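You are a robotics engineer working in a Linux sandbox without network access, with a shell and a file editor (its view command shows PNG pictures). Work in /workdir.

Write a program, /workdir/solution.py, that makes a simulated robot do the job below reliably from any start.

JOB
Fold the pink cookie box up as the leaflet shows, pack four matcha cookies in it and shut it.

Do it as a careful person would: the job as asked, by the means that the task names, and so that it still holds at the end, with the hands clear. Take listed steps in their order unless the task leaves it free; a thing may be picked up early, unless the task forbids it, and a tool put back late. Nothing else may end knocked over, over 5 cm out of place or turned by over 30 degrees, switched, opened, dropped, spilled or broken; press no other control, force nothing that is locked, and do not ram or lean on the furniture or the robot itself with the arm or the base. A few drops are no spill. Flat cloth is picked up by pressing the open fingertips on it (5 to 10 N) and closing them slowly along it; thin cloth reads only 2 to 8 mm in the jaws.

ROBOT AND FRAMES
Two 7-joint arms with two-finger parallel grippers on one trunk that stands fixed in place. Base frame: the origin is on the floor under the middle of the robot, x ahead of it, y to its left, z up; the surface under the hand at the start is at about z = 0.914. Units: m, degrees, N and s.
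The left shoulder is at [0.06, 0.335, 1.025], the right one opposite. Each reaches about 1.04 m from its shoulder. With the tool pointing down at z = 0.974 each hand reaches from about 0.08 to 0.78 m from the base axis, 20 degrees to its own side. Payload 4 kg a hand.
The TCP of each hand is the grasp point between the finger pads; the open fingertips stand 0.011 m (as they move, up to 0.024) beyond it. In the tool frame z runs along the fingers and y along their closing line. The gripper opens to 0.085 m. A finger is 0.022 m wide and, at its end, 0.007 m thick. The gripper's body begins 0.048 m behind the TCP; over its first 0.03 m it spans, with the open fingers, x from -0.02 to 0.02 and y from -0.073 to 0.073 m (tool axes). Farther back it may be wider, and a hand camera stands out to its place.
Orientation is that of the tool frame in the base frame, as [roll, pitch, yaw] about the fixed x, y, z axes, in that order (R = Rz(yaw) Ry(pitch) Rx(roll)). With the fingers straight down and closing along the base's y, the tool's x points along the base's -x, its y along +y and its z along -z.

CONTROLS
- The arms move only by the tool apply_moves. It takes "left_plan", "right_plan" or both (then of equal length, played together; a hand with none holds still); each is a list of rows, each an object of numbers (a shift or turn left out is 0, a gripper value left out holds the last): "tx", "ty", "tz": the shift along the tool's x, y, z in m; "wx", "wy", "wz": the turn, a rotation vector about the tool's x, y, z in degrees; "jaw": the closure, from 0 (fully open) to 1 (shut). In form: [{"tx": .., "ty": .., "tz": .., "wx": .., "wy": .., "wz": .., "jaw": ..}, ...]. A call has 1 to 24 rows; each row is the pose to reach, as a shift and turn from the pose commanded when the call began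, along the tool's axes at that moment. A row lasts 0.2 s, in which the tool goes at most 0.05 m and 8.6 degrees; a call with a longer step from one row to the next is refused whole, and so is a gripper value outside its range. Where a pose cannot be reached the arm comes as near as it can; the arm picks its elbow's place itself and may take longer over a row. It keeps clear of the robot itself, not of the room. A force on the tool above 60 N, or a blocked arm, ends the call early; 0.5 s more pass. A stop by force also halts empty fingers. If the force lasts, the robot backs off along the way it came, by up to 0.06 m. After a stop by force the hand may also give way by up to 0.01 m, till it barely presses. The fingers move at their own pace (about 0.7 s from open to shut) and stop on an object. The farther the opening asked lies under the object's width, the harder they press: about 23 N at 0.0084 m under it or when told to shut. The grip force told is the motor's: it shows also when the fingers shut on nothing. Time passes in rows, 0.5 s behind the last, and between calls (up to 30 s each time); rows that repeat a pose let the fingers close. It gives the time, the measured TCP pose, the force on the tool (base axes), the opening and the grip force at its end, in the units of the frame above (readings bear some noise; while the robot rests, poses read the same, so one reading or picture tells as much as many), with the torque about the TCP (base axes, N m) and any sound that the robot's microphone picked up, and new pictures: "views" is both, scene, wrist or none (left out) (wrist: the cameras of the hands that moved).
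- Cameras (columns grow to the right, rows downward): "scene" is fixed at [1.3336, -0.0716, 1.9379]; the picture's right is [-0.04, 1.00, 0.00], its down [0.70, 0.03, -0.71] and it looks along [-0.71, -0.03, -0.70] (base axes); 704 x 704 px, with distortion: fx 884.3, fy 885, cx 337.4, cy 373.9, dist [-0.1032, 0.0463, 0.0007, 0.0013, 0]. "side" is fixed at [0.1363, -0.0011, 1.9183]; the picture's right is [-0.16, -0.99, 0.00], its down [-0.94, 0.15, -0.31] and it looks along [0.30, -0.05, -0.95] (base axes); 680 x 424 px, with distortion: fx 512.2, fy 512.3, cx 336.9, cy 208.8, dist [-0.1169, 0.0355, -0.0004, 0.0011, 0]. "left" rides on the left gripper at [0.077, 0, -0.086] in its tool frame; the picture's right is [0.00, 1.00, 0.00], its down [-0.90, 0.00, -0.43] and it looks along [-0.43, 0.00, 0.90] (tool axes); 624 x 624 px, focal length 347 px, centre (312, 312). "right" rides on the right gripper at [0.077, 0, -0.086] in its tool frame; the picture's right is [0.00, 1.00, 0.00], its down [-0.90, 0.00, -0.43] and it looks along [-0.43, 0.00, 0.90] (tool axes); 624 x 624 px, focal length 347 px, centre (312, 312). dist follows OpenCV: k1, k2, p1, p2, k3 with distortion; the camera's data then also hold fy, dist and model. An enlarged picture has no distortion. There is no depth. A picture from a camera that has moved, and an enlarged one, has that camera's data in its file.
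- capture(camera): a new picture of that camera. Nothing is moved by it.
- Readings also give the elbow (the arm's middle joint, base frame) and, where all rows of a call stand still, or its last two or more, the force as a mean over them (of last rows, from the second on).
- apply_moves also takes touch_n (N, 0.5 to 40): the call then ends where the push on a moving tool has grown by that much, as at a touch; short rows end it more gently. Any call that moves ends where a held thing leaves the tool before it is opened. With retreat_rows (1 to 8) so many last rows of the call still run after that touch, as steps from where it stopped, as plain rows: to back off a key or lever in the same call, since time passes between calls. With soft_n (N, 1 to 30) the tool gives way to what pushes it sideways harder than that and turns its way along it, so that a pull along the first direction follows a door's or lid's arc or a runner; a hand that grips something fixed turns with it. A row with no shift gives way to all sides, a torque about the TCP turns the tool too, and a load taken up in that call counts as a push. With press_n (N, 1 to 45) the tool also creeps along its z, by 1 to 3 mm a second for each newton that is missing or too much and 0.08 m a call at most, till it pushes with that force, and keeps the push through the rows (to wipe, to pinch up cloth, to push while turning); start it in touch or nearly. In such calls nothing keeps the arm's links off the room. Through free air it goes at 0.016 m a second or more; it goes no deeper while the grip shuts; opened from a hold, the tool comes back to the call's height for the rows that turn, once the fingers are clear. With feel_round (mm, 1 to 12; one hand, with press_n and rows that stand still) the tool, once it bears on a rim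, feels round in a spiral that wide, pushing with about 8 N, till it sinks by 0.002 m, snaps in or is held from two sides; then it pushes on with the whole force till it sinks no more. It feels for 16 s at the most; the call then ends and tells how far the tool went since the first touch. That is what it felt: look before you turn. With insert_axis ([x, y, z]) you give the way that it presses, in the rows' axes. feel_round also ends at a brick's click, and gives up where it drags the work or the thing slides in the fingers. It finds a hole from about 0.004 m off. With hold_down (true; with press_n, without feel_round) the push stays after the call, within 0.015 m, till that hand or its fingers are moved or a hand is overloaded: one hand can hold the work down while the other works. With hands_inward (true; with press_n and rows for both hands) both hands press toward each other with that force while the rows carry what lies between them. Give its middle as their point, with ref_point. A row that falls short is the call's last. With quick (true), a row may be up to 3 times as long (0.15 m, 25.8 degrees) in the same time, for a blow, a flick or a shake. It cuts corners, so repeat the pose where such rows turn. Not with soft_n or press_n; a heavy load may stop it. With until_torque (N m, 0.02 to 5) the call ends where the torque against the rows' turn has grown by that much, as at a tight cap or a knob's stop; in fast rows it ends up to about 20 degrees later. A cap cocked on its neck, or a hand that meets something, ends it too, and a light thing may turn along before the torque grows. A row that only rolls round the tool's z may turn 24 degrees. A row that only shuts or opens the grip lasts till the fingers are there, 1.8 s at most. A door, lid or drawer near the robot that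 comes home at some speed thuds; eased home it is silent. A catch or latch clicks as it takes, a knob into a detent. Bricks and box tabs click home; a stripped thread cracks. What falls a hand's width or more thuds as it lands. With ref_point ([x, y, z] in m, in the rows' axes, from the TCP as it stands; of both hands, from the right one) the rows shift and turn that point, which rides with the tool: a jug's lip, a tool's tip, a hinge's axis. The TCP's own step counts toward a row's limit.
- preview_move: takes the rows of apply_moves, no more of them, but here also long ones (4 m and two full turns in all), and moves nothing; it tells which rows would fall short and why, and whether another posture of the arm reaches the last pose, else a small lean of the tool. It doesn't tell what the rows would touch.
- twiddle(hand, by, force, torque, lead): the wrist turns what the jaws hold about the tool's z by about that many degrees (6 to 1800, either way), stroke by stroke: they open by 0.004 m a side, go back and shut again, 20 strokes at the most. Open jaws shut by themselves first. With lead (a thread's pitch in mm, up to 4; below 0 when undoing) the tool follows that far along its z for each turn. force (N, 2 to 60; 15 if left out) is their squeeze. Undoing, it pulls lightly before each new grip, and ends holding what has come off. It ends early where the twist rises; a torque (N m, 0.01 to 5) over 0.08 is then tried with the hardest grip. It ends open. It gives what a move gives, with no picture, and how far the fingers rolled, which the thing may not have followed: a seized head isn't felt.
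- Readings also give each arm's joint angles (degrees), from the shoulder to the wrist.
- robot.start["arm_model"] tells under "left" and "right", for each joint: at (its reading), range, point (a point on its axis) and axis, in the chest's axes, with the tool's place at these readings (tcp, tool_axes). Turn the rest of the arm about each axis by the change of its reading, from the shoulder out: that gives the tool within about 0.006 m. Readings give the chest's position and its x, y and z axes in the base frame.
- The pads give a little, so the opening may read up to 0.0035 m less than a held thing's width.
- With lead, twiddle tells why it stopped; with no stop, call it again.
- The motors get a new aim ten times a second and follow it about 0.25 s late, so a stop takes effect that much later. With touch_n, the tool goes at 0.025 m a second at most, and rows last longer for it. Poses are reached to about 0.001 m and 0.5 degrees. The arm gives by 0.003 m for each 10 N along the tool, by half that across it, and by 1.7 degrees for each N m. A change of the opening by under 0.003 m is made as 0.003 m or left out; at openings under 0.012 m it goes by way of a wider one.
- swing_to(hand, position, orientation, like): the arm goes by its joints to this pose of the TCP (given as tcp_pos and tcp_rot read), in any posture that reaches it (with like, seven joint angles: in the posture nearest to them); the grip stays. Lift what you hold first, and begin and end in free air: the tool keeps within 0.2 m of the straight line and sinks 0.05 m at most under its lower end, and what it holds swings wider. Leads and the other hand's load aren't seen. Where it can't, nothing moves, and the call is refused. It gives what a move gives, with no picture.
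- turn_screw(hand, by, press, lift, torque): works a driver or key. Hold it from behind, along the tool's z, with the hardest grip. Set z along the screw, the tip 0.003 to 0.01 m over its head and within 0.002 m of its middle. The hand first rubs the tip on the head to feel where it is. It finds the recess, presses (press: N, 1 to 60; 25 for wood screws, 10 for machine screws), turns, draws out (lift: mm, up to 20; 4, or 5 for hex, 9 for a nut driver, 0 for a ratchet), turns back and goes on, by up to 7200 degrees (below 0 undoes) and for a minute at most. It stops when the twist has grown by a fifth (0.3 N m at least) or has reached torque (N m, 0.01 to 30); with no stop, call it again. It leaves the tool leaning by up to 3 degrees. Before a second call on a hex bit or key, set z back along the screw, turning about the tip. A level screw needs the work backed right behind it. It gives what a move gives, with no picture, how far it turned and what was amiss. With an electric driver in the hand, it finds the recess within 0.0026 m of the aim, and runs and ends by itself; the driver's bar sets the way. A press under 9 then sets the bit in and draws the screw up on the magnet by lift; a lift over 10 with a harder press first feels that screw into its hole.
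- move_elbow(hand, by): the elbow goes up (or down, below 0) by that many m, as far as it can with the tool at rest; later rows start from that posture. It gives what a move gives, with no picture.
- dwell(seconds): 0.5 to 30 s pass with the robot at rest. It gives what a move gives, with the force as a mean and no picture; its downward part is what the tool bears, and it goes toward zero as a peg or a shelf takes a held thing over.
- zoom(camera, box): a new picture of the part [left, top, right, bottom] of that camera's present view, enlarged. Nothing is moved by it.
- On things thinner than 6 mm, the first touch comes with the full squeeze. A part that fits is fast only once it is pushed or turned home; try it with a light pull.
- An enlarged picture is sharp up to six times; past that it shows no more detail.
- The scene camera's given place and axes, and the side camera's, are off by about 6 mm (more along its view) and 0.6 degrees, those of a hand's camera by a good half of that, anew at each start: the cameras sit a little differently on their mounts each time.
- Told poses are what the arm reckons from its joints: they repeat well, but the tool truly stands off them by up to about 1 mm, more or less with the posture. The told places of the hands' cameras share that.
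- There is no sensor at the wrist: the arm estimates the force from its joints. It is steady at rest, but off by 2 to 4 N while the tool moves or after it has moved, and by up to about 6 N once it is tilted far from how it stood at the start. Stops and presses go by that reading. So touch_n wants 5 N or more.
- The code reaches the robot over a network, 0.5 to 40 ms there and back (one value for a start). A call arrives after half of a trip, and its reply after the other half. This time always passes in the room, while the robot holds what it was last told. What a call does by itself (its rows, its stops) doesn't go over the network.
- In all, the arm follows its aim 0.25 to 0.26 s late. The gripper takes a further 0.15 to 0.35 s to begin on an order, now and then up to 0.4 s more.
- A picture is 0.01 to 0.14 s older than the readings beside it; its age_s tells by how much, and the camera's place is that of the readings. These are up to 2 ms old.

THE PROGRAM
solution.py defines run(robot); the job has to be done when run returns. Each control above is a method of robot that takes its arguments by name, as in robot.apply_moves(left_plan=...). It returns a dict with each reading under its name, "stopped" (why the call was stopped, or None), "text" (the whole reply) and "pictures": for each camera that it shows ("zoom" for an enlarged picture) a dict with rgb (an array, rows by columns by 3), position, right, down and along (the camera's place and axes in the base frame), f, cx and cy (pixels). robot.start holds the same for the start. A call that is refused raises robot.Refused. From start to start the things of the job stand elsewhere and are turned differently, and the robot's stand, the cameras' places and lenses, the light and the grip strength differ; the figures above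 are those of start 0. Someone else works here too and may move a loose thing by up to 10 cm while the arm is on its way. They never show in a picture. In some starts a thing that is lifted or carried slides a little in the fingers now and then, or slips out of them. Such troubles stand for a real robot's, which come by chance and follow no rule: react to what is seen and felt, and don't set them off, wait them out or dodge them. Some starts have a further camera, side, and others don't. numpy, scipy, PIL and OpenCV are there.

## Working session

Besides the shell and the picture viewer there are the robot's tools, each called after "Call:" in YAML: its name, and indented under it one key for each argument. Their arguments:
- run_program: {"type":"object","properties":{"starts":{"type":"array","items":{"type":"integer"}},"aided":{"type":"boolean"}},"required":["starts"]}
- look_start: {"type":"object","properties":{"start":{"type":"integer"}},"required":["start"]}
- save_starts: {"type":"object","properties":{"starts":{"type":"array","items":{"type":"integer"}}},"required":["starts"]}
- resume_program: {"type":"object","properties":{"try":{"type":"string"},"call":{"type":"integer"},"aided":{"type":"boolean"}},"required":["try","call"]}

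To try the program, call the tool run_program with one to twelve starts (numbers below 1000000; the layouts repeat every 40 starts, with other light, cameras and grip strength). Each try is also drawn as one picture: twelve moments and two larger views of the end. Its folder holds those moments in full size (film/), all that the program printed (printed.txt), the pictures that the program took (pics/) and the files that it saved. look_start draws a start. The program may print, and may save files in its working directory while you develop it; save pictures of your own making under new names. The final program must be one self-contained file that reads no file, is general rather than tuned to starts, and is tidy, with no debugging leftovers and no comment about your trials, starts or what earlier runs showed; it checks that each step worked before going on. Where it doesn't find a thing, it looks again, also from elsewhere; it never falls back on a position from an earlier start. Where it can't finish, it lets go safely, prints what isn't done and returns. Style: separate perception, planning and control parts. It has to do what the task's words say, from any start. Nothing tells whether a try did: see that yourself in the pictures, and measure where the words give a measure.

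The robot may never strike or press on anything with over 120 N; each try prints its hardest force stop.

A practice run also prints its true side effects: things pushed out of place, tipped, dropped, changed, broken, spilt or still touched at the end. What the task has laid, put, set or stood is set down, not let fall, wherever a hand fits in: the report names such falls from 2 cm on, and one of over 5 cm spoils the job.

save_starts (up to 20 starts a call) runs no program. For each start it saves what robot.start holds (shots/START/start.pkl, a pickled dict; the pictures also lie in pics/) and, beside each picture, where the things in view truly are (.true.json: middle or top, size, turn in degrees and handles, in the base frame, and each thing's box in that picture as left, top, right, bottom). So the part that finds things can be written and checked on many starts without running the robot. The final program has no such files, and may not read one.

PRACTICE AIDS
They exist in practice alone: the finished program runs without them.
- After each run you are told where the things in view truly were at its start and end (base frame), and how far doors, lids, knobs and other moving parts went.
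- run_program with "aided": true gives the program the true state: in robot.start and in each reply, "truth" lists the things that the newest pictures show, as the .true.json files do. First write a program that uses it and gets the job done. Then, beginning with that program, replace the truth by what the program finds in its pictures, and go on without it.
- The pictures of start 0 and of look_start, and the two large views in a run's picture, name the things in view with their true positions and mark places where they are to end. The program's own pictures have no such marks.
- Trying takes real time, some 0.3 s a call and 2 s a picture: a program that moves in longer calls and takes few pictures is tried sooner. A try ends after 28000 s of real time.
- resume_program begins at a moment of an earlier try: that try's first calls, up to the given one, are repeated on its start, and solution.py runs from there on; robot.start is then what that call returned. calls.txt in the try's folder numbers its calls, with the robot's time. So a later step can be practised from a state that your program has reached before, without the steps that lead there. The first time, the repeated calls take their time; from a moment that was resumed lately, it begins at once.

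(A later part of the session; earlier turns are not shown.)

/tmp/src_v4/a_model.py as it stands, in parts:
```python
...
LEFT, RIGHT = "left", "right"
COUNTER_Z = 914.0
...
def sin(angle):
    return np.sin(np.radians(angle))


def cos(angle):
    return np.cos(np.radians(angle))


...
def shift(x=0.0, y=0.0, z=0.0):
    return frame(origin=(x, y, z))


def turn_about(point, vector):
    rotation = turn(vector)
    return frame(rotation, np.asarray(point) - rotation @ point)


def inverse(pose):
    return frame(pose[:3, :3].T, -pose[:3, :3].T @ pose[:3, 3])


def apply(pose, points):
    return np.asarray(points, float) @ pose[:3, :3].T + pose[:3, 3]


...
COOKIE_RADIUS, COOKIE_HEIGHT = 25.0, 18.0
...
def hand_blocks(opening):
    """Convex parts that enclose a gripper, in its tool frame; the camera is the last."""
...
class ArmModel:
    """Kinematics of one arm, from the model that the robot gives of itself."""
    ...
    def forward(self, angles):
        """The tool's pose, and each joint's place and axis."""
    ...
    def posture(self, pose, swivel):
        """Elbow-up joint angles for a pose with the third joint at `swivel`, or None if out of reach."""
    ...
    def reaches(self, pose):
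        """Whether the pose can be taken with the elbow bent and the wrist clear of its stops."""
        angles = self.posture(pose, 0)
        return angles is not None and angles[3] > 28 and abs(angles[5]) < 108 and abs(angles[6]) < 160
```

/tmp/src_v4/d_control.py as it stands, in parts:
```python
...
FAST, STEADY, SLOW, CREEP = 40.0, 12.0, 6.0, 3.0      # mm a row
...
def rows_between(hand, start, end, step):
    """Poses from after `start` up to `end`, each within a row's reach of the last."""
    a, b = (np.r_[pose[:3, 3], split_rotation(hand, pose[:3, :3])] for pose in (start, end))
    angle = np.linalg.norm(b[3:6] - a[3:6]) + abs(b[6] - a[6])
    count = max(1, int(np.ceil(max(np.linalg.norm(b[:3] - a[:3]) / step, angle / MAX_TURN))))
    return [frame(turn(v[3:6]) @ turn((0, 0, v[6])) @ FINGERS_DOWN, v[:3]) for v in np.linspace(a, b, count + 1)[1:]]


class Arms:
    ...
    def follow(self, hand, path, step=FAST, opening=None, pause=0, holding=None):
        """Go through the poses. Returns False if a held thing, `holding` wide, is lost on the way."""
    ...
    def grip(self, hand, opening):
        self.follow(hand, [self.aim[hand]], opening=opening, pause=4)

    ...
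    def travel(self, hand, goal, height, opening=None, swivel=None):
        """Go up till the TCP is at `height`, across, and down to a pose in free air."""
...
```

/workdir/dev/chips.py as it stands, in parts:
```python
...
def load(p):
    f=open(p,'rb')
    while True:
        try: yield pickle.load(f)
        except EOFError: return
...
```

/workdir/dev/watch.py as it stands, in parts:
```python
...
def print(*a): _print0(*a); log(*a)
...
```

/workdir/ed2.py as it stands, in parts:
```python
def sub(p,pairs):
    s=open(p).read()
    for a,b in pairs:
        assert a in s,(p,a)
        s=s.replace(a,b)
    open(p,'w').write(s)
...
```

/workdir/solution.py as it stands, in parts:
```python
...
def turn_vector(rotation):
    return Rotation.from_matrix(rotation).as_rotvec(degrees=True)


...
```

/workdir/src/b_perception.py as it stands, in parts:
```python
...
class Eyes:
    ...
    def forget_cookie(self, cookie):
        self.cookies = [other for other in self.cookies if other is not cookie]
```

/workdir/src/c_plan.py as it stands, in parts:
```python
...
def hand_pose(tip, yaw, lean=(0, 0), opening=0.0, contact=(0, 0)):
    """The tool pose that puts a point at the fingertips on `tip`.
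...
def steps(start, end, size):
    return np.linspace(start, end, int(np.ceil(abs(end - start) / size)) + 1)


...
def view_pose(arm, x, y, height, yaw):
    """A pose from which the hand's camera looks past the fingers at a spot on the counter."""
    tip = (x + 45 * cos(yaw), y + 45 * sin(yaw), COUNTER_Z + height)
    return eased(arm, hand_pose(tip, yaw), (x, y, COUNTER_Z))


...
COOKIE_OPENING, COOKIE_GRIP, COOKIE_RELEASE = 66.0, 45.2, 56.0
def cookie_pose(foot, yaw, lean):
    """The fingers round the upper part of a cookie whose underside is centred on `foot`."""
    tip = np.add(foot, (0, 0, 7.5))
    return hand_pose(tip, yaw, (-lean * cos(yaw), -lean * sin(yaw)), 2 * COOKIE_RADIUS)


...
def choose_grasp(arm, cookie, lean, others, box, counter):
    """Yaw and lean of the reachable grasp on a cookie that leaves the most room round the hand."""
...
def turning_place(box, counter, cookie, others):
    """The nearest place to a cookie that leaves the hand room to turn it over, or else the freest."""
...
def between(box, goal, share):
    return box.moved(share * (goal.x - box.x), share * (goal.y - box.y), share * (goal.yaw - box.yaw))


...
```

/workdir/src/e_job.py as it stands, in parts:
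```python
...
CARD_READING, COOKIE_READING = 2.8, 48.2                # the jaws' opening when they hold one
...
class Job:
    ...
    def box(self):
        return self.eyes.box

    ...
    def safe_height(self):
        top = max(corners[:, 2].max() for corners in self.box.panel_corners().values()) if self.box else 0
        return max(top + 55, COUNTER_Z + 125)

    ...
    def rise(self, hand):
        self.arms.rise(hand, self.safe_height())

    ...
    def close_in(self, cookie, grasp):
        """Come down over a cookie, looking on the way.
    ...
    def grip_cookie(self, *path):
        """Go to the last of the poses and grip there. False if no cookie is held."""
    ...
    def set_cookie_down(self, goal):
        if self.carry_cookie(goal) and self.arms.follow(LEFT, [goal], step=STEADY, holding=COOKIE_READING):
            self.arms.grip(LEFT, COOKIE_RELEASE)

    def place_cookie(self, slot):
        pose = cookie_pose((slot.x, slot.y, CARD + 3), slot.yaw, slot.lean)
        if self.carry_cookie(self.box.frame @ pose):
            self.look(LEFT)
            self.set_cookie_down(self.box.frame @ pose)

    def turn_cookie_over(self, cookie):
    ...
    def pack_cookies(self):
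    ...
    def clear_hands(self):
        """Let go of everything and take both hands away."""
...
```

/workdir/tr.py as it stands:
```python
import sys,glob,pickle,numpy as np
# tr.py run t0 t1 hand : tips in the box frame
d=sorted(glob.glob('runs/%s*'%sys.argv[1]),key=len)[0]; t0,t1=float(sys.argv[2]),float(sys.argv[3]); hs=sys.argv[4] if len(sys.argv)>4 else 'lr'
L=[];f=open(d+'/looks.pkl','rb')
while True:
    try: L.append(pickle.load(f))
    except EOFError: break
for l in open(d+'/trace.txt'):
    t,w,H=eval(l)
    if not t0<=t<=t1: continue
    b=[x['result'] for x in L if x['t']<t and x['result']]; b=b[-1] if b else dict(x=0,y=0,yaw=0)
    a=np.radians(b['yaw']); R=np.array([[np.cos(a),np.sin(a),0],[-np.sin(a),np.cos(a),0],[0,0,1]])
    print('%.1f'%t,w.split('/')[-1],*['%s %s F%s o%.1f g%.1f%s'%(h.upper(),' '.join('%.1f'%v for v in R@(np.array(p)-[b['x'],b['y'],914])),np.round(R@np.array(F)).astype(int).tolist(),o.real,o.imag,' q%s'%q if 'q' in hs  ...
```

```bash
cd /workdir && cut -c1-150 runs/061_start0/log.txt;  python3 tr.py 061_start0 660 770 l | cut -c1-90 | grep "grip_cookie\|turn_cookie\|set_cookie" | head -40
```

```text
661 #1 cookies pack [-90, 209, 0]~2 [8, 96, 0]~11 [27, -31, 3]~2 [-29, -30, 3]~0 TILT110
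670 #4 cookies fetc [30, -32, 3]~3 [-29, -33, 3]~2 [-90, 209, 0]~2 [8, 96, 0]~11 TILT110
672 #5 cookies fetc [30, -30, 3]~1 [-29, -30, 3]~1 [-90, 209, 0]~2 [8, 96, 0]~11 TILT110
684 #6 cookies pack [-90, 208, 0]~1 [75, 244, 0]~4 [-31, -32, 3]~2 [29, -31, 3]~2 TILT175
690 #9 cookies fetc [75, 245, 0]~4 [-90, 208, 0]~1 [-31, -32, 3]~2 [29, -31, 3]~2 TILT175
691 #10 cookies fetc [74, 245, 0]~4 [-90, 208, 0]~1 [-31, -32, 3]~2 [29, -31, 3]~2 TILT175
700 #11 cookies pack [-90, 209, 0]~2 [50, 252, 0]~4 [-31, -32, 3]~2 [29, -31, 3]~2 TILT175
704 #14 cookies fetc [49, 253, 0]~4 [-90, 209, 0]~2 [-31, -32, 3]~2 [29, -31, 3]~2 TILT175
705 #15 cookies fetc [49, 253, 0]~4 [-90, 209, 0]~2 [-31, -32, 3]~2 [29, -31, 3]~2 TILT175
731 #16 cookies pack [-90, 207, 0]~2 [-32, -44, 3]~13 [55, 279, 0]~4 [28, -44, 3]~15 TILT175
739 #19 cookies fetc [-29, -27, 3]~4 [29, -27, 3]~3 [-90, 207, 0]~2 [55, 279, 0]~4 TILT175
740 #20 cookies pack [-28, -28, 3]~3 [-91, 208, 0]~1 [29, -28, 3]~2 [51, 280, 0]~4 TILT175
745 #23 cookies fetc [53, 280, 0]~4 [-28, -28, 3]~3 [-91, 208, 0]~1 [29, -28, 3]~2 TILT175
746 #24 cookies fetc [53, 280, 0]~4 [-28, -28, 3]~3 [-91, 208, 0]~1 [29, -28, 3]~2 TILT175
756 #25 cookies pack [50, 303, 0]~4 [-90, 209, 0]~2 [-30, -31, 3]~1 [30, -30, 3]~1 TILT175
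759 #28 cookies fetc [49, 303, 0]~4 [-90, 209, 0]~2 [-30, -31, 3]~1 [30, -30, 3]~1 TILT175
760 #29 cookies fetc [49, 303, 0]~4 [-90, 209, 0]~2 [-30, -31, 3]~1 [30, -30, 3]~1 TILT175
789 #30 cookies pack [-90, 206, 0]~2 [52, 337, 0]~4 [-32, -49, 3]~19 TILT175
799 #33 cookies pack [-90, 208, 0]~1 [52, 338, 0]~4 [-30, -30, 3]~1 [30, -30, 3]~1 TILT175
804 #36 cookies fetc [51, 338, 0]~4 [-90, 208, 0]~1 [-30, -30, 3]~1 [30, -30, 3]~1 TILT175
805 #37 cookies fetc [51, 338, 0]~4 [-90, 208, 0]~1 [-30, -30, 3]~1 [30, -30, 3]~1 TILT175
834 #38 cookies pack [-90, 206, 0]~1 [53, 364, 0]~4 TILT175
844 #41 cookies pack [-90, 208, 0]~1 [53, 365, 0]~4 [-30, -30, 3]~1 [30, -30, 3]~1 TILT175
849 #44 cookies fetc [52, 365, 0]~4 [-90, 208, 0]~1 [-30, -30, 3]~1 [30, -30, 3]~1 TILT175
851 #45 cookies fetc [52, 365, 0]~4 [-90, 208, 0]~1 [-30, -30, 3]~1 [30, -30, 3]~1 TILT175
879 #46 cookies pack [-91, 205, 0]~2 [53, 387, 0]~5 TILT175
890 #49 cookies pack [-90, 208, 0]~1 [54, 390, 0]~4 [-30, -30, 3]~1 [30, -30, 3]~1 TILT175
894 #52 cookies fetc [52, 389, 0]~4 [-90, 208, 0]~1 [-30, -30, 3]~1 [30, -30, 3]~1 TILT175
896 #53 cookies fetc [51, 389, 0]~4 [-90, 208, 0]~1 [-30, -30, 3]~1 [30, -30, 3]~1 TILT175
906 #54 fetch_cookie/place_cookie OK (456 -104 -0.3) err 2.0 0.2 -0.6 0.93 [60, 218, 98] 
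914 #57 cookies pack [-90, 208, 0]~2 [-30, -33, 3]~2 [28, 22, 3]~4 [27, -33, 3]~3 TILT175
924 #60 cookies fetc [-90, 206, 0]~1 [-30, -33, 3]~2 [28, 22, 3]~4 [27, -33, 3]~3 TILT175
925 #61 cookies fetc [-91, 206, 0]~1 [-30, -33, 3]~2 [28, 22, 3]~4 [27, -33, 3]~3 TILT175
932 #62 fetch_cookie/place_cookie OK (456 -104 -0.3) err 2.0 0.3 -0.6 0.93 [102, 211, 132] 
940 #65 cookies pack [-29, -31, 3]~1 [-28, 25, 3]~1 [30, 24, 3]~4 [29, -31, 3]~1 TILT175
672.7 grip_cookie L 8.2 96.5 10.9 F[2, 0, 0] o66.4 g0.1
674.8 grip_cookie L 8.2 95.8 7.0 F[1, 0, 0] o48.3 g5.5
680.1 set_cookie_down L 49.3 254.5 10.0 F[2, 1, 2] o48.3 g4.8
682.0 set_cookie_down L 49.1 254.5 11.6 F[2, 1, 2] o56.8 g0.1
692.5 grip_cookie L 73.3 245.4 11.4 F[1, 2, 1] o66.9 g0.2
694.4 grip_cookie L 74.0 245.2 7.6 F[1, 2, 1] o49.3 g8.1
697.0 set_cookie_down L 48.5 254.3 10.3 F[2, 1, 0] o49.3 g8.6
698.9 set_cookie_down L 48.1 254.3 11.7 F[2, 1, 0] o56.3 g0.1
706.6 turn_cookie_over L 48.3 252.8 209.2 F[2, -1, 0] o66.4 g0.1
711.8 turn_cookie_over L 49.6 249.5 53.7 F[1, 0, 0] o66.4 g0.0
713.0 grip_cookie L 48.2 248.5 14.2 F[2, -1, 2] o66.4 g0.0
715.4 grip_cookie L 48.3 246.3 11.4 F[2, -1, 2] o49.3 g7.1
719.5 turn_cookie_over L 49.2 250.8 20.2 F[0, 1, 2] o49.3 g6.6
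721.4 turn_cookie_over L 49.2 249.8 21.2 F[0, 1, 2] o56.3 g0.1
724.4 grip_cookie L 48.8 255.8 21.0 F[1, -1, 1] o56.3 g0.0
726.3 grip_cookie L 48.8 254.5 19.3 F[1, -2, 1] o45.6 g0.0
728.2 grip_cookie L 48.8 255.8 20.8 F[0, -2, 1] o56.3 g0.0
729.5 turn_cookie_over L 48.2 255.2 60.0 F[2, -1, -1] o56.3 g0.0
747.4 grip_cookie L 52.3 280.0 11.8 F[2, -1, 1] o66.4 g0.1
749.3 grip_cookie L 52.9 279.9 7.9 F[2, -1, 0] o49.6 g8.4
751.9 set_cookie_down L 49.1 304.4 11.0 F[-1, -1, 1] o49.6 g7.8
754.2 set_cookie_down L 49.0 304.4 11.9 F[-1, 0, 2] o56.8 g0.0
761.9 turn_cookie_over L 48.6 303.2 210.1 F[1, 0, -1] o66.9 g0.0
767.0 turn_cookie_over L 49.7 300.2 53.7 F[2, -1, 1] o66.9 g0.1
768.4 turn_cookie_over L 50.4 300.1 54.0 F[0, -2, 0] o66.9 g0.1
769.4 turn_cookie_over L 50.3 299.9 53.8 F[0, -1, 0] o66.9 g0.0
```

```bash
cd /workdir; python3 - <<'E'
from ed2 import *
between('src/c_plan.py','def quarter_turns','def between(box','''def turning_place(box, counter, others):
    """A place to the left of the other cookies, where the hand has room to lean far over."""
    x = np.clip(box.x, counter.edge + 60, max(480, counter.edge + 60))
    return np.array([x, max([box.y + 200] + [other[1] + 70 for other in others]), COUNTER_Z])


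def turning_path(foot):
    """From grip to release: turns a cookie that lies chips down so far that it settles chips up."""
    def turned(angle, height):
        return shift(z=height) @ turn_about(middle, (0, 0, -150)) @ turn_about(middle, (angle, 0, 0)) @ grasp

    middle = foot + (0, 0, COOKIE_HEIGHT / 2)
    grasp = hand_pose(foot + (0, -6, 11), 270, (0, 45), 2 * COOKIE_RADIUS)
    return [grasp, shift(z=26) @ grasp, *[turned(angle, 26) for angle in steps(45, 122, 15)], turned(122, 18.5)]


''')
between('src/e_job.py','    def turn_cookie_over','    def pack_cookies','''    def turn_cookie_over(self, cookie):
        self.turns_left -= 1
        grasp, *path = turning_path(cookie)
        self.arms.travel(LEFT, shift(z=40) @ grasp, self.safe_height(), COOKIE_OPENING)
        if self.grip_cookie(grasp) and self.arms.follow(LEFT, path, step=STEADY, pause=1, holding=COOKIE_READING):
            self.arms.grip(LEFT, COOKIE_OPENING)
        self.arms.rise(LEFT, COUNTER_Z + 70, STEADY)
        self.arms.travel(LEFT, view_pose(self.arms.models[LEFT], *cookie[:2], 200, 135), self.safe_height())

    def fetch_cookie(self, cookie, slot):
        """Put a cookie in the slot. One that lies chips down is first taken to a free place, and turned over there."""
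        others = [other for other in self.eyes.cookies if other is not cookie]
        yaw, lean = choose_grasp(self.arms.models[LEFT], cookie, slot.lean, others, self.box, self.eyes.counter)
        seen, chips_up = self.close_in(cookie, cookie_pose(cookie, yaw, lean))
        if seen is None:
            return
        self.eyes.forget_cookie(seen)
        grasp, place = cookie_pose(seen, yaw, lean), turning_place(self.box, self.eyes.counter, others)
        if chips_up or not self.turns_left:
            if self.grip_cookie(shift(z=22) @ grasp, grasp):
                self.place_cookie(slot._replace(lean=lean))
        elif abs(seen[0] - place[0]) < 35 and seen[1] > place[1] - 15:
            self.turn_cookie_over(seen)
        elif self.grip_cookie(shift(z=22) @ grasp, grasp):
            self.set_cookie_down(cookie_pose(place + (0, 0, 3), 180, lean))

''')
E
./build.sh final; python3 - <<'E'
import sys,pickle,numpy as np
sys.path.insert(0,'/workdir'); import solution as S
st=pickle.load(open('/workdir/shots/50/start.pkl','rb')); arm=S.ArmModel(st,'left')
for x in (310,400,480,545):
    row=[]
    for y in (20,120,220,320,430):
        W=S.turning_path(np.array([x,y,914.])); P=[p for a,b in zip(W,W[1:]) for p in S.rows_between('left',a,b,12)]
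        A=[arm.posture(p,-3) for p in P]; ok=[a for a in A if a is not None]
        low=min(arm.forward(a)[1][5,2] for a in ok)-914
        row.append('%d/%d %s w%d'%(sum(arm.reaches(p) for p in P),len(P),[int(f([a[k] for a in ok])) for k,f in((5,min),(5,max),(6,min),(6,max))],low))
    print(x,*row)
W=S.turning_path(np.array([0,0,0.])); P=[W[0]]+[p for a,b in zip(W,W[1:]) for p in S.rows_between('left',a,b,12)]
for p in P[::4]+P[-1:]:
    m=p@S.inverse(W[0]); ring=np.array([(25*np.cos(a),25*np.sin(a),z) for a in np.arange(0,6.3,.1) for z in (0,18)])
    print([int(S.apply(p,b)[:,2].min()) for b in S.hand_blocks(50)], int(S.apply(m,ring)[:,2].min()))
E
```

```text
1843 solution.py
310 34/41 [11, 60, -51, 94] w253 33/41 [29, 58, -44, 80] w253 32/41 [45, 66, -36, 90] w253 36/41 [53, 75, -30, 169] w172 37/41 [57, 87, -27, 168] w95
400 35/41 [19, 64, -57, 131] w253 35/41 [31, 61, -49, 131] w253 36/41 [43, 67, -43, 148] w235 37/41 [51, 76, -38, 168] w138 39/41 [57, 87, -35, 162] w95
480 37/41 [24, 70, -63, 169] w172 37/41 [34, 65, -56, 166] w172 37/41 [43, 69, -50, 168] w138 38/41 [52, 79, -46, 166] w95 41/41 [59, 88, -43, 156] w95
545 38/41 [28, 76, -68, 168] w138 38/41 [36, 70, -61, 166] w138 38/41 [45, 74, -56, 168] w95 40/41 [54, 81, -52, 159] w95 41/41 [62, 92, -49, 150] w95
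[3, 26, 3, 26, 32, 19] 0
[26, 49, 30, 55, 57, 47] 23
[20, 42, 36, 66, 58, 65] 17
[18, 43, 40, 74, 66, 90] 13
[20, 50, 41, 79, 78, 116] 11
[24, 58, 37, 78, 86, 129] 10
[28, 66, 33, 74, 93, 135] 10
[32, 74, 32, 74, 100, 138] 10
[25, 59, 25, 59, 75, 126] 8
[20, 39, 20, 39, 42, 95] 9
[18, 18, 18, 18, 7, 52] 9
[10, 11, 10, 11, 0, 45] 1
```

```bash
cd /workdir && python3 - <<'E'
import sys,pickle,numpy as np
sys.path.insert(0,'/workdir'); import solution as S
from solution import *
st=pickle.load(open('/workdir/shots/50/start.pkl','rb')); arm=S.ArmModel(st,'left')
print(arm.limits.tolist())
def path(foot,yaw,yaw0=270):
    middle=foot+(0,0,9); grasp=hand_pose(foot+(0,-3,11),270,(0,45),50)
    t=lambda a,h: shift(z=h)@turn_about(middle,(0,0,yaw))@turn_about(middle,(a,0,0))@grasp
    return [grasp,shift(z=26)@grasp,*[t(a,26) for a in steps(45,122,15)],t(122,18.5)]
def track(P,sw):
    a=arm.posture(P[0],sw); out=[]
    for pose in P:
        for _ in range(30):
            tool,points,axes=arm.forward(a); err=np.r_[pose[:3,3]-tool[:3,3],turn_vector(pose[:3,:3]@tool[:3,:3].T)]
            if np.abs(err).max()<.05: break
            J=np.vstack([np.radians(np.cross(axes,tool[:3,3]-points)).T,axes.T]); ch=np.linalg.pinv(J,1e-4)@err; a=a+ch*min(1,10/np.abs(ch).max())
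        out.append(a.copy())
    return np.array(out)
for yaw in (-180,-165,-150,-120):
    print('yaw',yaw)
    for x in (330,480,545):
        row=[]
        for y in (60,200,400):
            W=path(np.array([x,y,914.]),yaw); P=[p for a,b in zip(W,W[1:]) for p in rows_between('left',a,b,12)]
            A=track(P,-3); row.append('%s d%d'%(A[-1].round().astype(int).tolist(),np.abs(np.diff(A,axis=0)).max()))
        print('  ',x,*row)
E
```

```text
[[-175.0, 175.0], [-126.0, 126.0], [-175.0, 175.0], [2.0, 145.0], [-175.0, 175.0], [-117.0, 117.0], [-175.0, 175.0]]
yaw -180
   330 [-34, 50, -31, 138, -78, 53, 179] d15 [-46, 46, -15, 129, -50, 73, 168] d12 [-73, 55, -27, 100, -25, 91, 148] d9
   480 [-45, 71, -64, 110, -34, 34, 125] d7 [-56, 65, -52, 102, -31, 59, 129] d7 [-66, 70, -49, 77, -19, 89, 122] d6
   545 [-40, 74, -64, 97, -27, 41, 117] d6 [-51, 70, -56, 90, -25, 61, 119] d6 [-59, 75, -51, 64, -18, 92, 116] d5
yaw -165
   330 [-23, 51, -15, 154, -102, 68, 207] d21 [-47, 45, -3, 142, -62, 72, 185] d14 [-79, 51, -22, 111, -33, 84, 154] d11
   480 [-52, 83, -78, 126, -30, 2, 122] d10 [-65, 65, -57, 118, -43, 39, 138] d9 [-76, 66, -50, 93, -25, 72, 125] d7
   545 [-48, 81, -75, 114, -22, 11, 113] d9 [-61, 71, -63, 107, -31, 38, 123] d7 [-70, 71, -54, 82, -23, 72, 118] d5
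yaw -150
   330 [-7, 84, -8, 175, -116, 109, 254] d34 [-46, 50, 12, 156, -71, 76, 209] d17 [-83, 47, -14, 122, -42, 78, 164] d12
   480 [-48, 86, -79, 141, -3, -32, 93] d14 [-75, 80, -74, 133, -63, 6, 157] d13 [-86, 64, -52, 108, -34, 55, 132] d8
   545 [-47, 84, -79, 129, -1, -21, 89] d11 [-69, 81, -76, 123, -30, 8, 122] d9 [-80, 69, -58, 99, -29, 51, 122] d6
yaw -120
   330 [91, 85, -14, 175, 96, 116, -252] d36 [107, -41, 1, 181, -73, -61, 34] d88 [-84, 46, 11, 147, -60, 77, 196] d14
   480 [59, 55, 33, 158, -2, -103, -28] d24 [-45, 86, -69, 163, 7, -87, 81] d32 [-96, 63, -54, 139, -95, 31, 189] d16
   545 [32, 46, 5, 147, 3, -90, -3] d17 [-47, 70, -59, 150, 15, -68, 60] d16 [-94, 87, -81, 131, -26, -8, 118] d12
```

```bash
cd /workdir && cat > /tmp/scan_turn.py <<'E'
import sys,pickle,numpy as np
sys.path.insert(0,'/workdir')
from solution import *
st=pickle.load(open('/workdir/shots/50/start.pkl','rb')); arm=ArmModel(st,'left')
def path(foot,yaw):
    middle=foot+(0,0,9); grasp=hand_pose(foot+(0,-3,11),270,(0,45),50)
    t=lambda a,h: shift(z=h)@turn_about(middle,(0,0,yaw))@turn_about(middle,(a,0,0))@grasp
    return [grasp,shift(z=26)@grasp,*[t(a,26) for a in steps(45,122,15)],t(122,18.5)]
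def track(P,sw):
    a=arm.posture(P[0],sw); out=[]
    for pose in P:
        for _ in range(30):
            tool,points,axes=arm.forward(a); err=np.r_[pose[:3,3]-tool[:3,3],turn_vector(pose[:3,:3]@tool[:3,:3].T)]
            if np.abs(err).max()<.05: break
            J=np.vstack([np.radians(np.cross(axes,tool[:3,3]-points)).T,axes.T]); ch=np.linalg.pinv(J,1e-4)@err; a=a+ch*min(1,10/np.abs(ch).max())
        out.append(a.copy())
    return np.array(out)
for yaw in (-195,):
    for x in (400,480,540):
        row=[]
        for y in (120,250,400):
            W=path(np.array([x,y,914.]),yaw); P=[p for a,b in zip(W,W[1:]) for p in rows_between('left',a,b,12)]
            A=track(P,-3); row.append('%s d%d e%d'%(A[-1].round().astype(int).tolist(),np.abs(np.diff(A,axis=0)).max(),arm.forward(A[-1])[1][3,2]-914))
        print('  ',x,*row)
E
python3 /tmp/scan_turn.py
```

```text
   400 [-42, 60, -44, 108, -37, 63, 138] d8 e327 [-52, 59, -38, 98, -28, 81, 138] d9 e329 [-63, 67, -41, 78, -16, 101, 132] d6 e281
   480 [-40, 68, -52, 91, -27, 66, 123] d6 e273 [-49, 68, -48, 82, -22, 83, 124] d6 e270 [-56, 74, -48, 61, -14, 105, 122] d5 e229
   540 [-36, 72, -54, 77, -23, 72, 116] d5 e242 [-44, 74, -51, 68, -19, 88, 117] d5 e234 [-48, 80, -50, 44, -15, 112, 116] d5 e190
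```

```bash
cd /workdir && python3 - <<'E'
from ed2 import *
sub('src/c_plan.py',[
('''    x = np.clip(box.x, counter.edge + 60, max(480, counter.edge + 60))
    return np.array([x, max([box.y + 200] + [other[1] + 70 for other in others]), COUNTER_Z])
''','''    y = max(130, box.y + 200, *[other[1] + 70 for other in others])
    return np.array([max(430, counter.edge + 65), y, COUNTER_Z])
'''),('(0, 0, -150)) @ turn_about(middle','(0, 0, -190)) @ turn_about(middle'),('foot + (0, -6, 11), 270','foot + (0, -3, 11), 270')])
E
python3 resume.py 061_start0 700.2 - <<'E'
job.pack_cookies(); job.clear_hands()
E
awk '$2>698 && $2<701' runs/061_start0/calls.txt
```

```text
1941 solution.py
061_start0 490 ['490', '698.9', 's', 'apply_moves']
490 698.9 s apply_moves
491 700.5 s apply_moves
492 700.5 s capture
493 700.5 s capture
494 700.6 s capture
```

Call:
resume_program:
  try: "061_start0"
  call: 491
  aided: true

```text
start 0: the program ran to its end; ended at 810 s after 82 calls; force stops 0; side effects: none; picture: runs/062_start0/film.png
truly, at the start (base frame, m): pink cookie box middle [0.445, -0.122, 0.915], turned -153.0 degrees; matcha cookie middle [0.443, 0.211, 0.923], turned -16.0 degrees; pink cookie box inside top [0.446, -0.124, 0.917], turned -153.0 degrees; matcha cookie middle [0.627, 0.112, 0.923], turned 112.0 degrees; matcha cookie middle [0.365, 0.103, 0.923], turned -78.0 degrees; matcha cookie middle [0.538, 0.09, 0.923], turned 72.0 degrees; pink cookie box right back ear middle [0.403, -0.263, 0.915], turned to 0.0 degrees (shut 90.0, open 0.0); pink cookie box right side middle [0.354, -0.168, 0.915], turned to -0.0 degrees (shut 90.0, open 0.0); pink cookie box back wall middle [0.493, -0.218, 0.915], turned to -0.0 degrees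 (shut 90.0, open 0.0); pink cookie box right lid wing middle [0.459, -0.352, 0.915], turned to 0.0 degrees (shut 90.0, open 0.0); pink cookie box lid middle [0.539, -0.308, 0.915], turned to 0.0 degrees (shut 90.0, open 0.0); pink cookie box right front ear middle [0.306, -0.072, 0.915], turned to -0.0 degrees (shut 90.0, open 0.0); pink cookie box left back ear middle [0.584, -0.171, 0.915], turned to 0.0 degrees (shut 90.0, open 0.0); pink cookie box left side middle [0.536, -0.076, 0.915], turned to -0.0 degrees (shut 90.0, open 0.0); pink cookie box front wall middle [0.397, -0.027, 0.915], turned to -0.0 degrees (shut 90.0, open 0.0); pink cookie box inner wall middle [0.372, 0.023, 0.915], turned to 0.0 degrees (shut 90.0, open 0.0)
truly, at the end (base frame, m): pink cookie box middle [0.454, -0.104, 0.915], turned -180.0 degrees; matcha cookie middle [0.484, -0.134, 0.926], turned 67.0 degrees; pink cookie box inside top [0.454, -0.106, 0.917], turned -180.0 degrees; matcha cookie middle [0.426, -0.135, 0.926], turned 147.0 degrees; matcha cookie middle [0.481, -0.08, 0.926], turned 91.0 degrees; matcha cookie middle [0.426, -0.079, 0.926], turned -108.0 degrees; pink cookie box lid flap middle [0.455, -0.34, 1.063], turned to 61.3 degrees (shut 90.0, open 0.0); pink cookie box right lid wing middle [0.385, -0.275, 1.012], turned to 96.9 degrees (shut 90.0, open 0.0); pink cookie box lid middle [0.455, -0.284, 0.995], turned to -0.4 degrees (shut 90.0, open 0.0); pink cookie box left lid wing middle [0.524, -0.274, 1.012], turned to 96.8 degrees (shut 90.0, open 0.0); pink cookie box right back ear middle [0.405, -0.182, 0.941], turned to 90.6 degrees (shut 90.0, open 0.0); pink cookie box back wall middle [0.454, -0.205, 0.931], turned to 39.3 degrees (shut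 90.0, open 0.0); pink cookie box left back ear middle [0.503, -0.182, 0.941], turned to 90.7 degrees (shut 90.0, open 0.0); pink cookie box right side middle [0.377, -0.105, 0.941], turned to 89.5 degrees (shut 90.0, open 0.0); white rose middle [0.702, 0.536, 0.93], turned -103.0 degrees; white rose middle [0.726, 0.572, 0.942], turned -143.0 degrees
truly, parts that move: pink cookie box right back ear turns from 90 (shut) to 0 (open) degrees: 0 at the start, 0 to 90.6 on the way, 90.6 at the end; pink cookie box right side turns from 90 (shut) to 0 (open) degrees: -0 at the start, -0 to 89.5 on the way, 89.5 at the end; pink cookie box back wall turns from 90 (shut) to 0 (open) degrees: -0 at the start, -0 to 39.3 on the way, 39.3 at the end; pink cookie box right lid wing turns from 90 (shut) to 0 (open) degrees: 0 at the start, 0 to 96.9 on the way, 96.9 at the end; pink cookie box lid turns from 90 (shut) to 0 (open) degrees: 0 at the start, -0.4 to 0 on the way, -0.4 at the end; pink cookie box right front ear turns from 90 (shut) to 0 (open) degrees: -0 at the start, -0 to -0 on the way, -0 at the end; pink cookie box left back ear turns from 90 (shut) to 0 (open) degrees: 0 at the start, 0 to 90.7 on the way, 90.7 at the end; pink cookie box left side turns from 90 (shut) to 0 (open) degrees: -0 at the start, -0 to 89.5 on the way, 89.5 at the end
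```

```bash
cd /workdir; cut -c1-130 runs/062_start0/log.txt;  python3 tr.py 062_start0 700 810 l | cut -c1-90 | grep -A7 "turn_cookie" | head -16
```

```text
700 #1 cookies pack [-90, 209, 0]~2 [50, 252, 0]~4 [-31, -32, 3]~2 [28, -31, 3]~2 TILT175
704 #4 cookies fetc [49, 253, 0]~4 [-90, 209, 0]~2 [-31, -32, 3]~2 [28, -31, 3]~2 TILT175
705 #5 cookies fetc [49, 253, 0]~4 [-90, 209, 0]~2 [-31, -32, 3]~2 [28, -31, 3]~2 TILT175
715 #6 cookies pack [-90, 208, 0]~2 [-26, 277, 0]~4 [-30, -30, 3]~1 [30, -30, 3]~1 TILT175
718 #9 cookies fetc [-26, 278, 0]~4 [-90, 208, 0]~2 [-30, -30, 3]~1 [30, -30, 3]~1 TILT175
720 #10 cookies fetc [-26, 277, 0]~4 [-90, 208, 0]~2 [-30, -30, 3]~1 [30, -30, 3]~1 TILT175
758 #11 cookies pack [-21, 304, 0]~1 [-90, 208, 0]~1 [-30, -30, 3]~1 [30, -30, 3]~1
762 #14 cookies fetc [-89, 204, 0]~4 [-21, 304, 0]~1 [-30, -30, 3]~1 [30, -30, 3]~1
763 #15 cookies fetc [-21, 303, 0]~2 [-81, 201, 0]~12 [-30, -30, 3]~1 [30, -30, 3]~1
772 #16 fetch_cookie/place_cookie OK (456 -104 -0.3) err 2.1 0.3 -0.6 0.93 [60, 214, 104] 
780 #19 cookies pack [-90, 208, 0]~2 [-30, -33, 3]~2 [25, 24, 3]~0 [27, -32, 3]~3
786 #22 cookies fetc [-90, 206, 0]~1 [-30, -33, 3]~2 [25, 24, 3]~0 [27, -32, 3]~3
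787 #23 cookies fetc [-90, 206, 0]~1 [-30, -33, 3]~2 [25, 24, 3]~0 [27, -32, 3]~3
794 #24 fetch_cookie/place_cookie OK (456 -104 -0.3) err 2.0 0.0 -0.6 0.92 [96, 213, 136] 
802 #27 cookies pack [-29, 26, 3]~1 [-29, -30, 3]~1 [27, 25, 3]~2 [29, -30, 3]~1
721.4 turn_cookie_over L -27.2 278.6 209.4 F[-1, -2, -1] o66.4 g0.1
726.8 turn_cookie_over L -25.8 277.3 52.7 F[1, 0, 0] o66.4 g0.1
727.5 turn_cookie_over L -26.1 277.2 53.4 F[1, -1, 0] o66.4 g0.1
729.1 turn_cookie_over L -25.7 276.9 53.3 F[1, -1, 0] o66.4 g0.1
730.1 turn_cookie_over L -25.8 276.9 53.2 F[0, -1, 0] o66.4 g0.0
731.4 grip_cookie L -26.2 277.5 13.8 F[0, -1, 1] o66.4 g0.1
733.5 grip_cookie L -26.0 274.0 11.1 F[0, -1, 1] o49.3 g8.5
738.8 turn_cookie_over L -25.7 278.2 33.8 F[1, 0, 0] o49.3 g8.2
743.9 turn_cookie_over L -26.3 277.0 26.6 F[1, -2, 7] o49.3 g7.9
746.3 turn_cookie_over L -25.6 280.7 27.5 F[1, -2, 1] o66.4 g0.1
747.6 turn_cookie_over L -25.5 281.2 66.8 F[1, -1, -1] o66.4 g0.1
748.9 turn_cookie_over L -25.9 281.0 222.7 F[0, -1, 0] o66.4 g0.1
751.8 turn_cookie_over L -25.6 281.0 222.6 F[1, -1, 0] o66.4 g0.0
752.9 turn_cookie_over L -25.6 281.1 222.6 F[1, -1, 0] o66.4 g0.1
757.1 turn_cookie_over L -57.8 309.3 206.3 F[1, 1, -1] o66.4 g0.2
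757.9 rise L -58.0 309.1 209.8 F[0, 1, -1] o66.4 g0.1
```

```bash
cd /workdir && ls && cat build.sh && wc -l src/*.py && grep -n "turned(122" -B25 -A25 src/*.py | head -150
```

```text
__pycache__
build.sh
dev
ed.py
ed2.py
geo.py
kin.py
last.sh
mk.sh
pics
rect.py
resume.py
runs
sh.py
shots
solution.py
src
start0
tools_sheet.py
tr.py
v
#!/bin/bash
# build.sh final | dev | oracle [extra file]
cd /workdir
case $1 in
 final) cat src/*.py > solution.py;;
 dev) cat src/*.py dev/hooks.py dev/watch.py $2 > solution.py;;
 oracle) cat src/*.py dev/hooks.py dev/oracle.py $2 > solution.py;;
esac
python3 -m py_compile solution.py && wc -l solution.py
  249 src/a_model.py
  459 src/b_perception.py
  368 src/c_plan.py
  172 src/d_control.py
  595 src/e_job.py
 1843 total
src/c_plan.py-279-                options.append((room(pose) - more / 2 - abs(yaw - 165) / 100, yaw, lean + more * np.sign(lean)))
src/c_plan.py-280-    if not options:
src/c_plan.py-281-        raise JobError("a cookie lies out of reach")
src/c_plan.py-282-    return max(options)[1:]
src/c_plan.py-283-
src/c_plan.py-284-
src/c_plan.py-285-def at_carrying_height(box, pose):
src/c_plan.py-286-    """The pose at which a held cookie just clears the others or, near the box, its walls."""
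src/c_plan.py-287-    height = np.interp(distance_to_box(box, [pose[:3, 3]])[0], (50, 80), (WALL + 42, COOKIE_HEIGHT + 36))
src/c_plan.py-288-    return shift(z=COUNTER_Z + height - pose[2, 3]) @ pose
src/c_plan.py-289-
src/c_plan.py-290-
src/c_plan.py-291-def turning_place(box, counter, others):
src/c_plan.py-292-    """A place to the left of the other cookies, where the hand has room to lean far over."""
src/c_plan.py-293-    y = max(130, box.y + 200, *[other[1] + 70 for other in others])
src/c_plan.py-294-    return np.array([max(430, counter.edge + 65), y, COUNTER_Z])
src/c_plan.py-295-
src/c_plan.py-296-
src/c_plan.py-297-def turning_path(foot):
src/c_plan.py-298-    """From grip to release: turns a cookie that lies chips down so far that it settles chips up."""
src/c_plan.py-299-    def turned(angle, height):
src/c_plan.py-300-        return shift(z=height) @ turn_about(middle, (0, 0, -190)) @ turn_about(middle, (angle, 0, 0)) @ grasp
src/c_plan.py-301-
src/c_plan.py-302-    middle = foot + (0, 0, COOKIE_HEIGHT / 2)
src/c_plan.py-303-    grasp = hand_pose(foot + (0, -3, 11), 270, (0, 45), 2 * COOKIE_RADIUS)
src/c_plan.py:304:    return [grasp, shift(z=26) @ grasp, *[turned(angle, 26) for angle in steps(45, 122, 15)], turned(122, 18.5)]
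src/c_plan.py-305-
src/c_plan.py-306-
src/c_plan.py-307-def between(box, goal, share):
src/c_plan.py-308-    return box.moved(share * (goal.x - box.x), share * (goal.y - box.y), share * (goal.yaw - box.yaw))
src/c_plan.py-309-
src/c_plan.py-310-
src/c_plan.py-311-def plan_slide(box, counter, cookies, y, least_y, margin):
src/c_plan.py-312-    """Places that take the box to where both hands reach all round it, without pushing a cookie.
src/c_plan.py-313-
src/c_plan.py-314-    It ends at `y` or as near as leaves `margin` to the cookies, and room for the finger that
src/c_plan.py-315-    picks up the front wall. Where no way is free, the freest is taken.
src/c_plan.py-316-    """
src/c_plan.py-317-    def gaps(place):
src/c_plan.py-318-        return distance_to_box(place, cookies).min(initial=np.inf) - COOKIE_RADIUS
src/c_plan.py-319-
src/c_plan.py-320-    def finger_gap(place):
src/c_plan.py-321-        finger = (place.frame @ EDGE_STROKES["front wall"].outside(0))[:3, 3]
src/c_plan.py-322-        distances = [np.linalg.norm((cookie - finger)[:2]) for cookie in cookies if place["front wall"] < 20]
src/c_plan.py-323-        return min(distances, default=np.inf) - COOKIE_RADIUS - 18
src/c_plan.py-324-
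src/c_plan.py-325-    best = None
src/c_plan.py-326-    x = np.clip(480, counter.edge + 95, counter.edge + 150)
src/c_plan.py-327-    for end in (replace(box, x=x, y=value, yaw=0.0) for value in steps(y, least_y, 10)):
src/c_plan.py-328-        for route in ([end], [replace(box, y=min(end.y, box.y)), end]):
src/c_plan.py-329-            passed = [between(a, b, share) for a, b in zip([box] + route, route) for share in (0.25, 0.5, 0.75, 1)]
```

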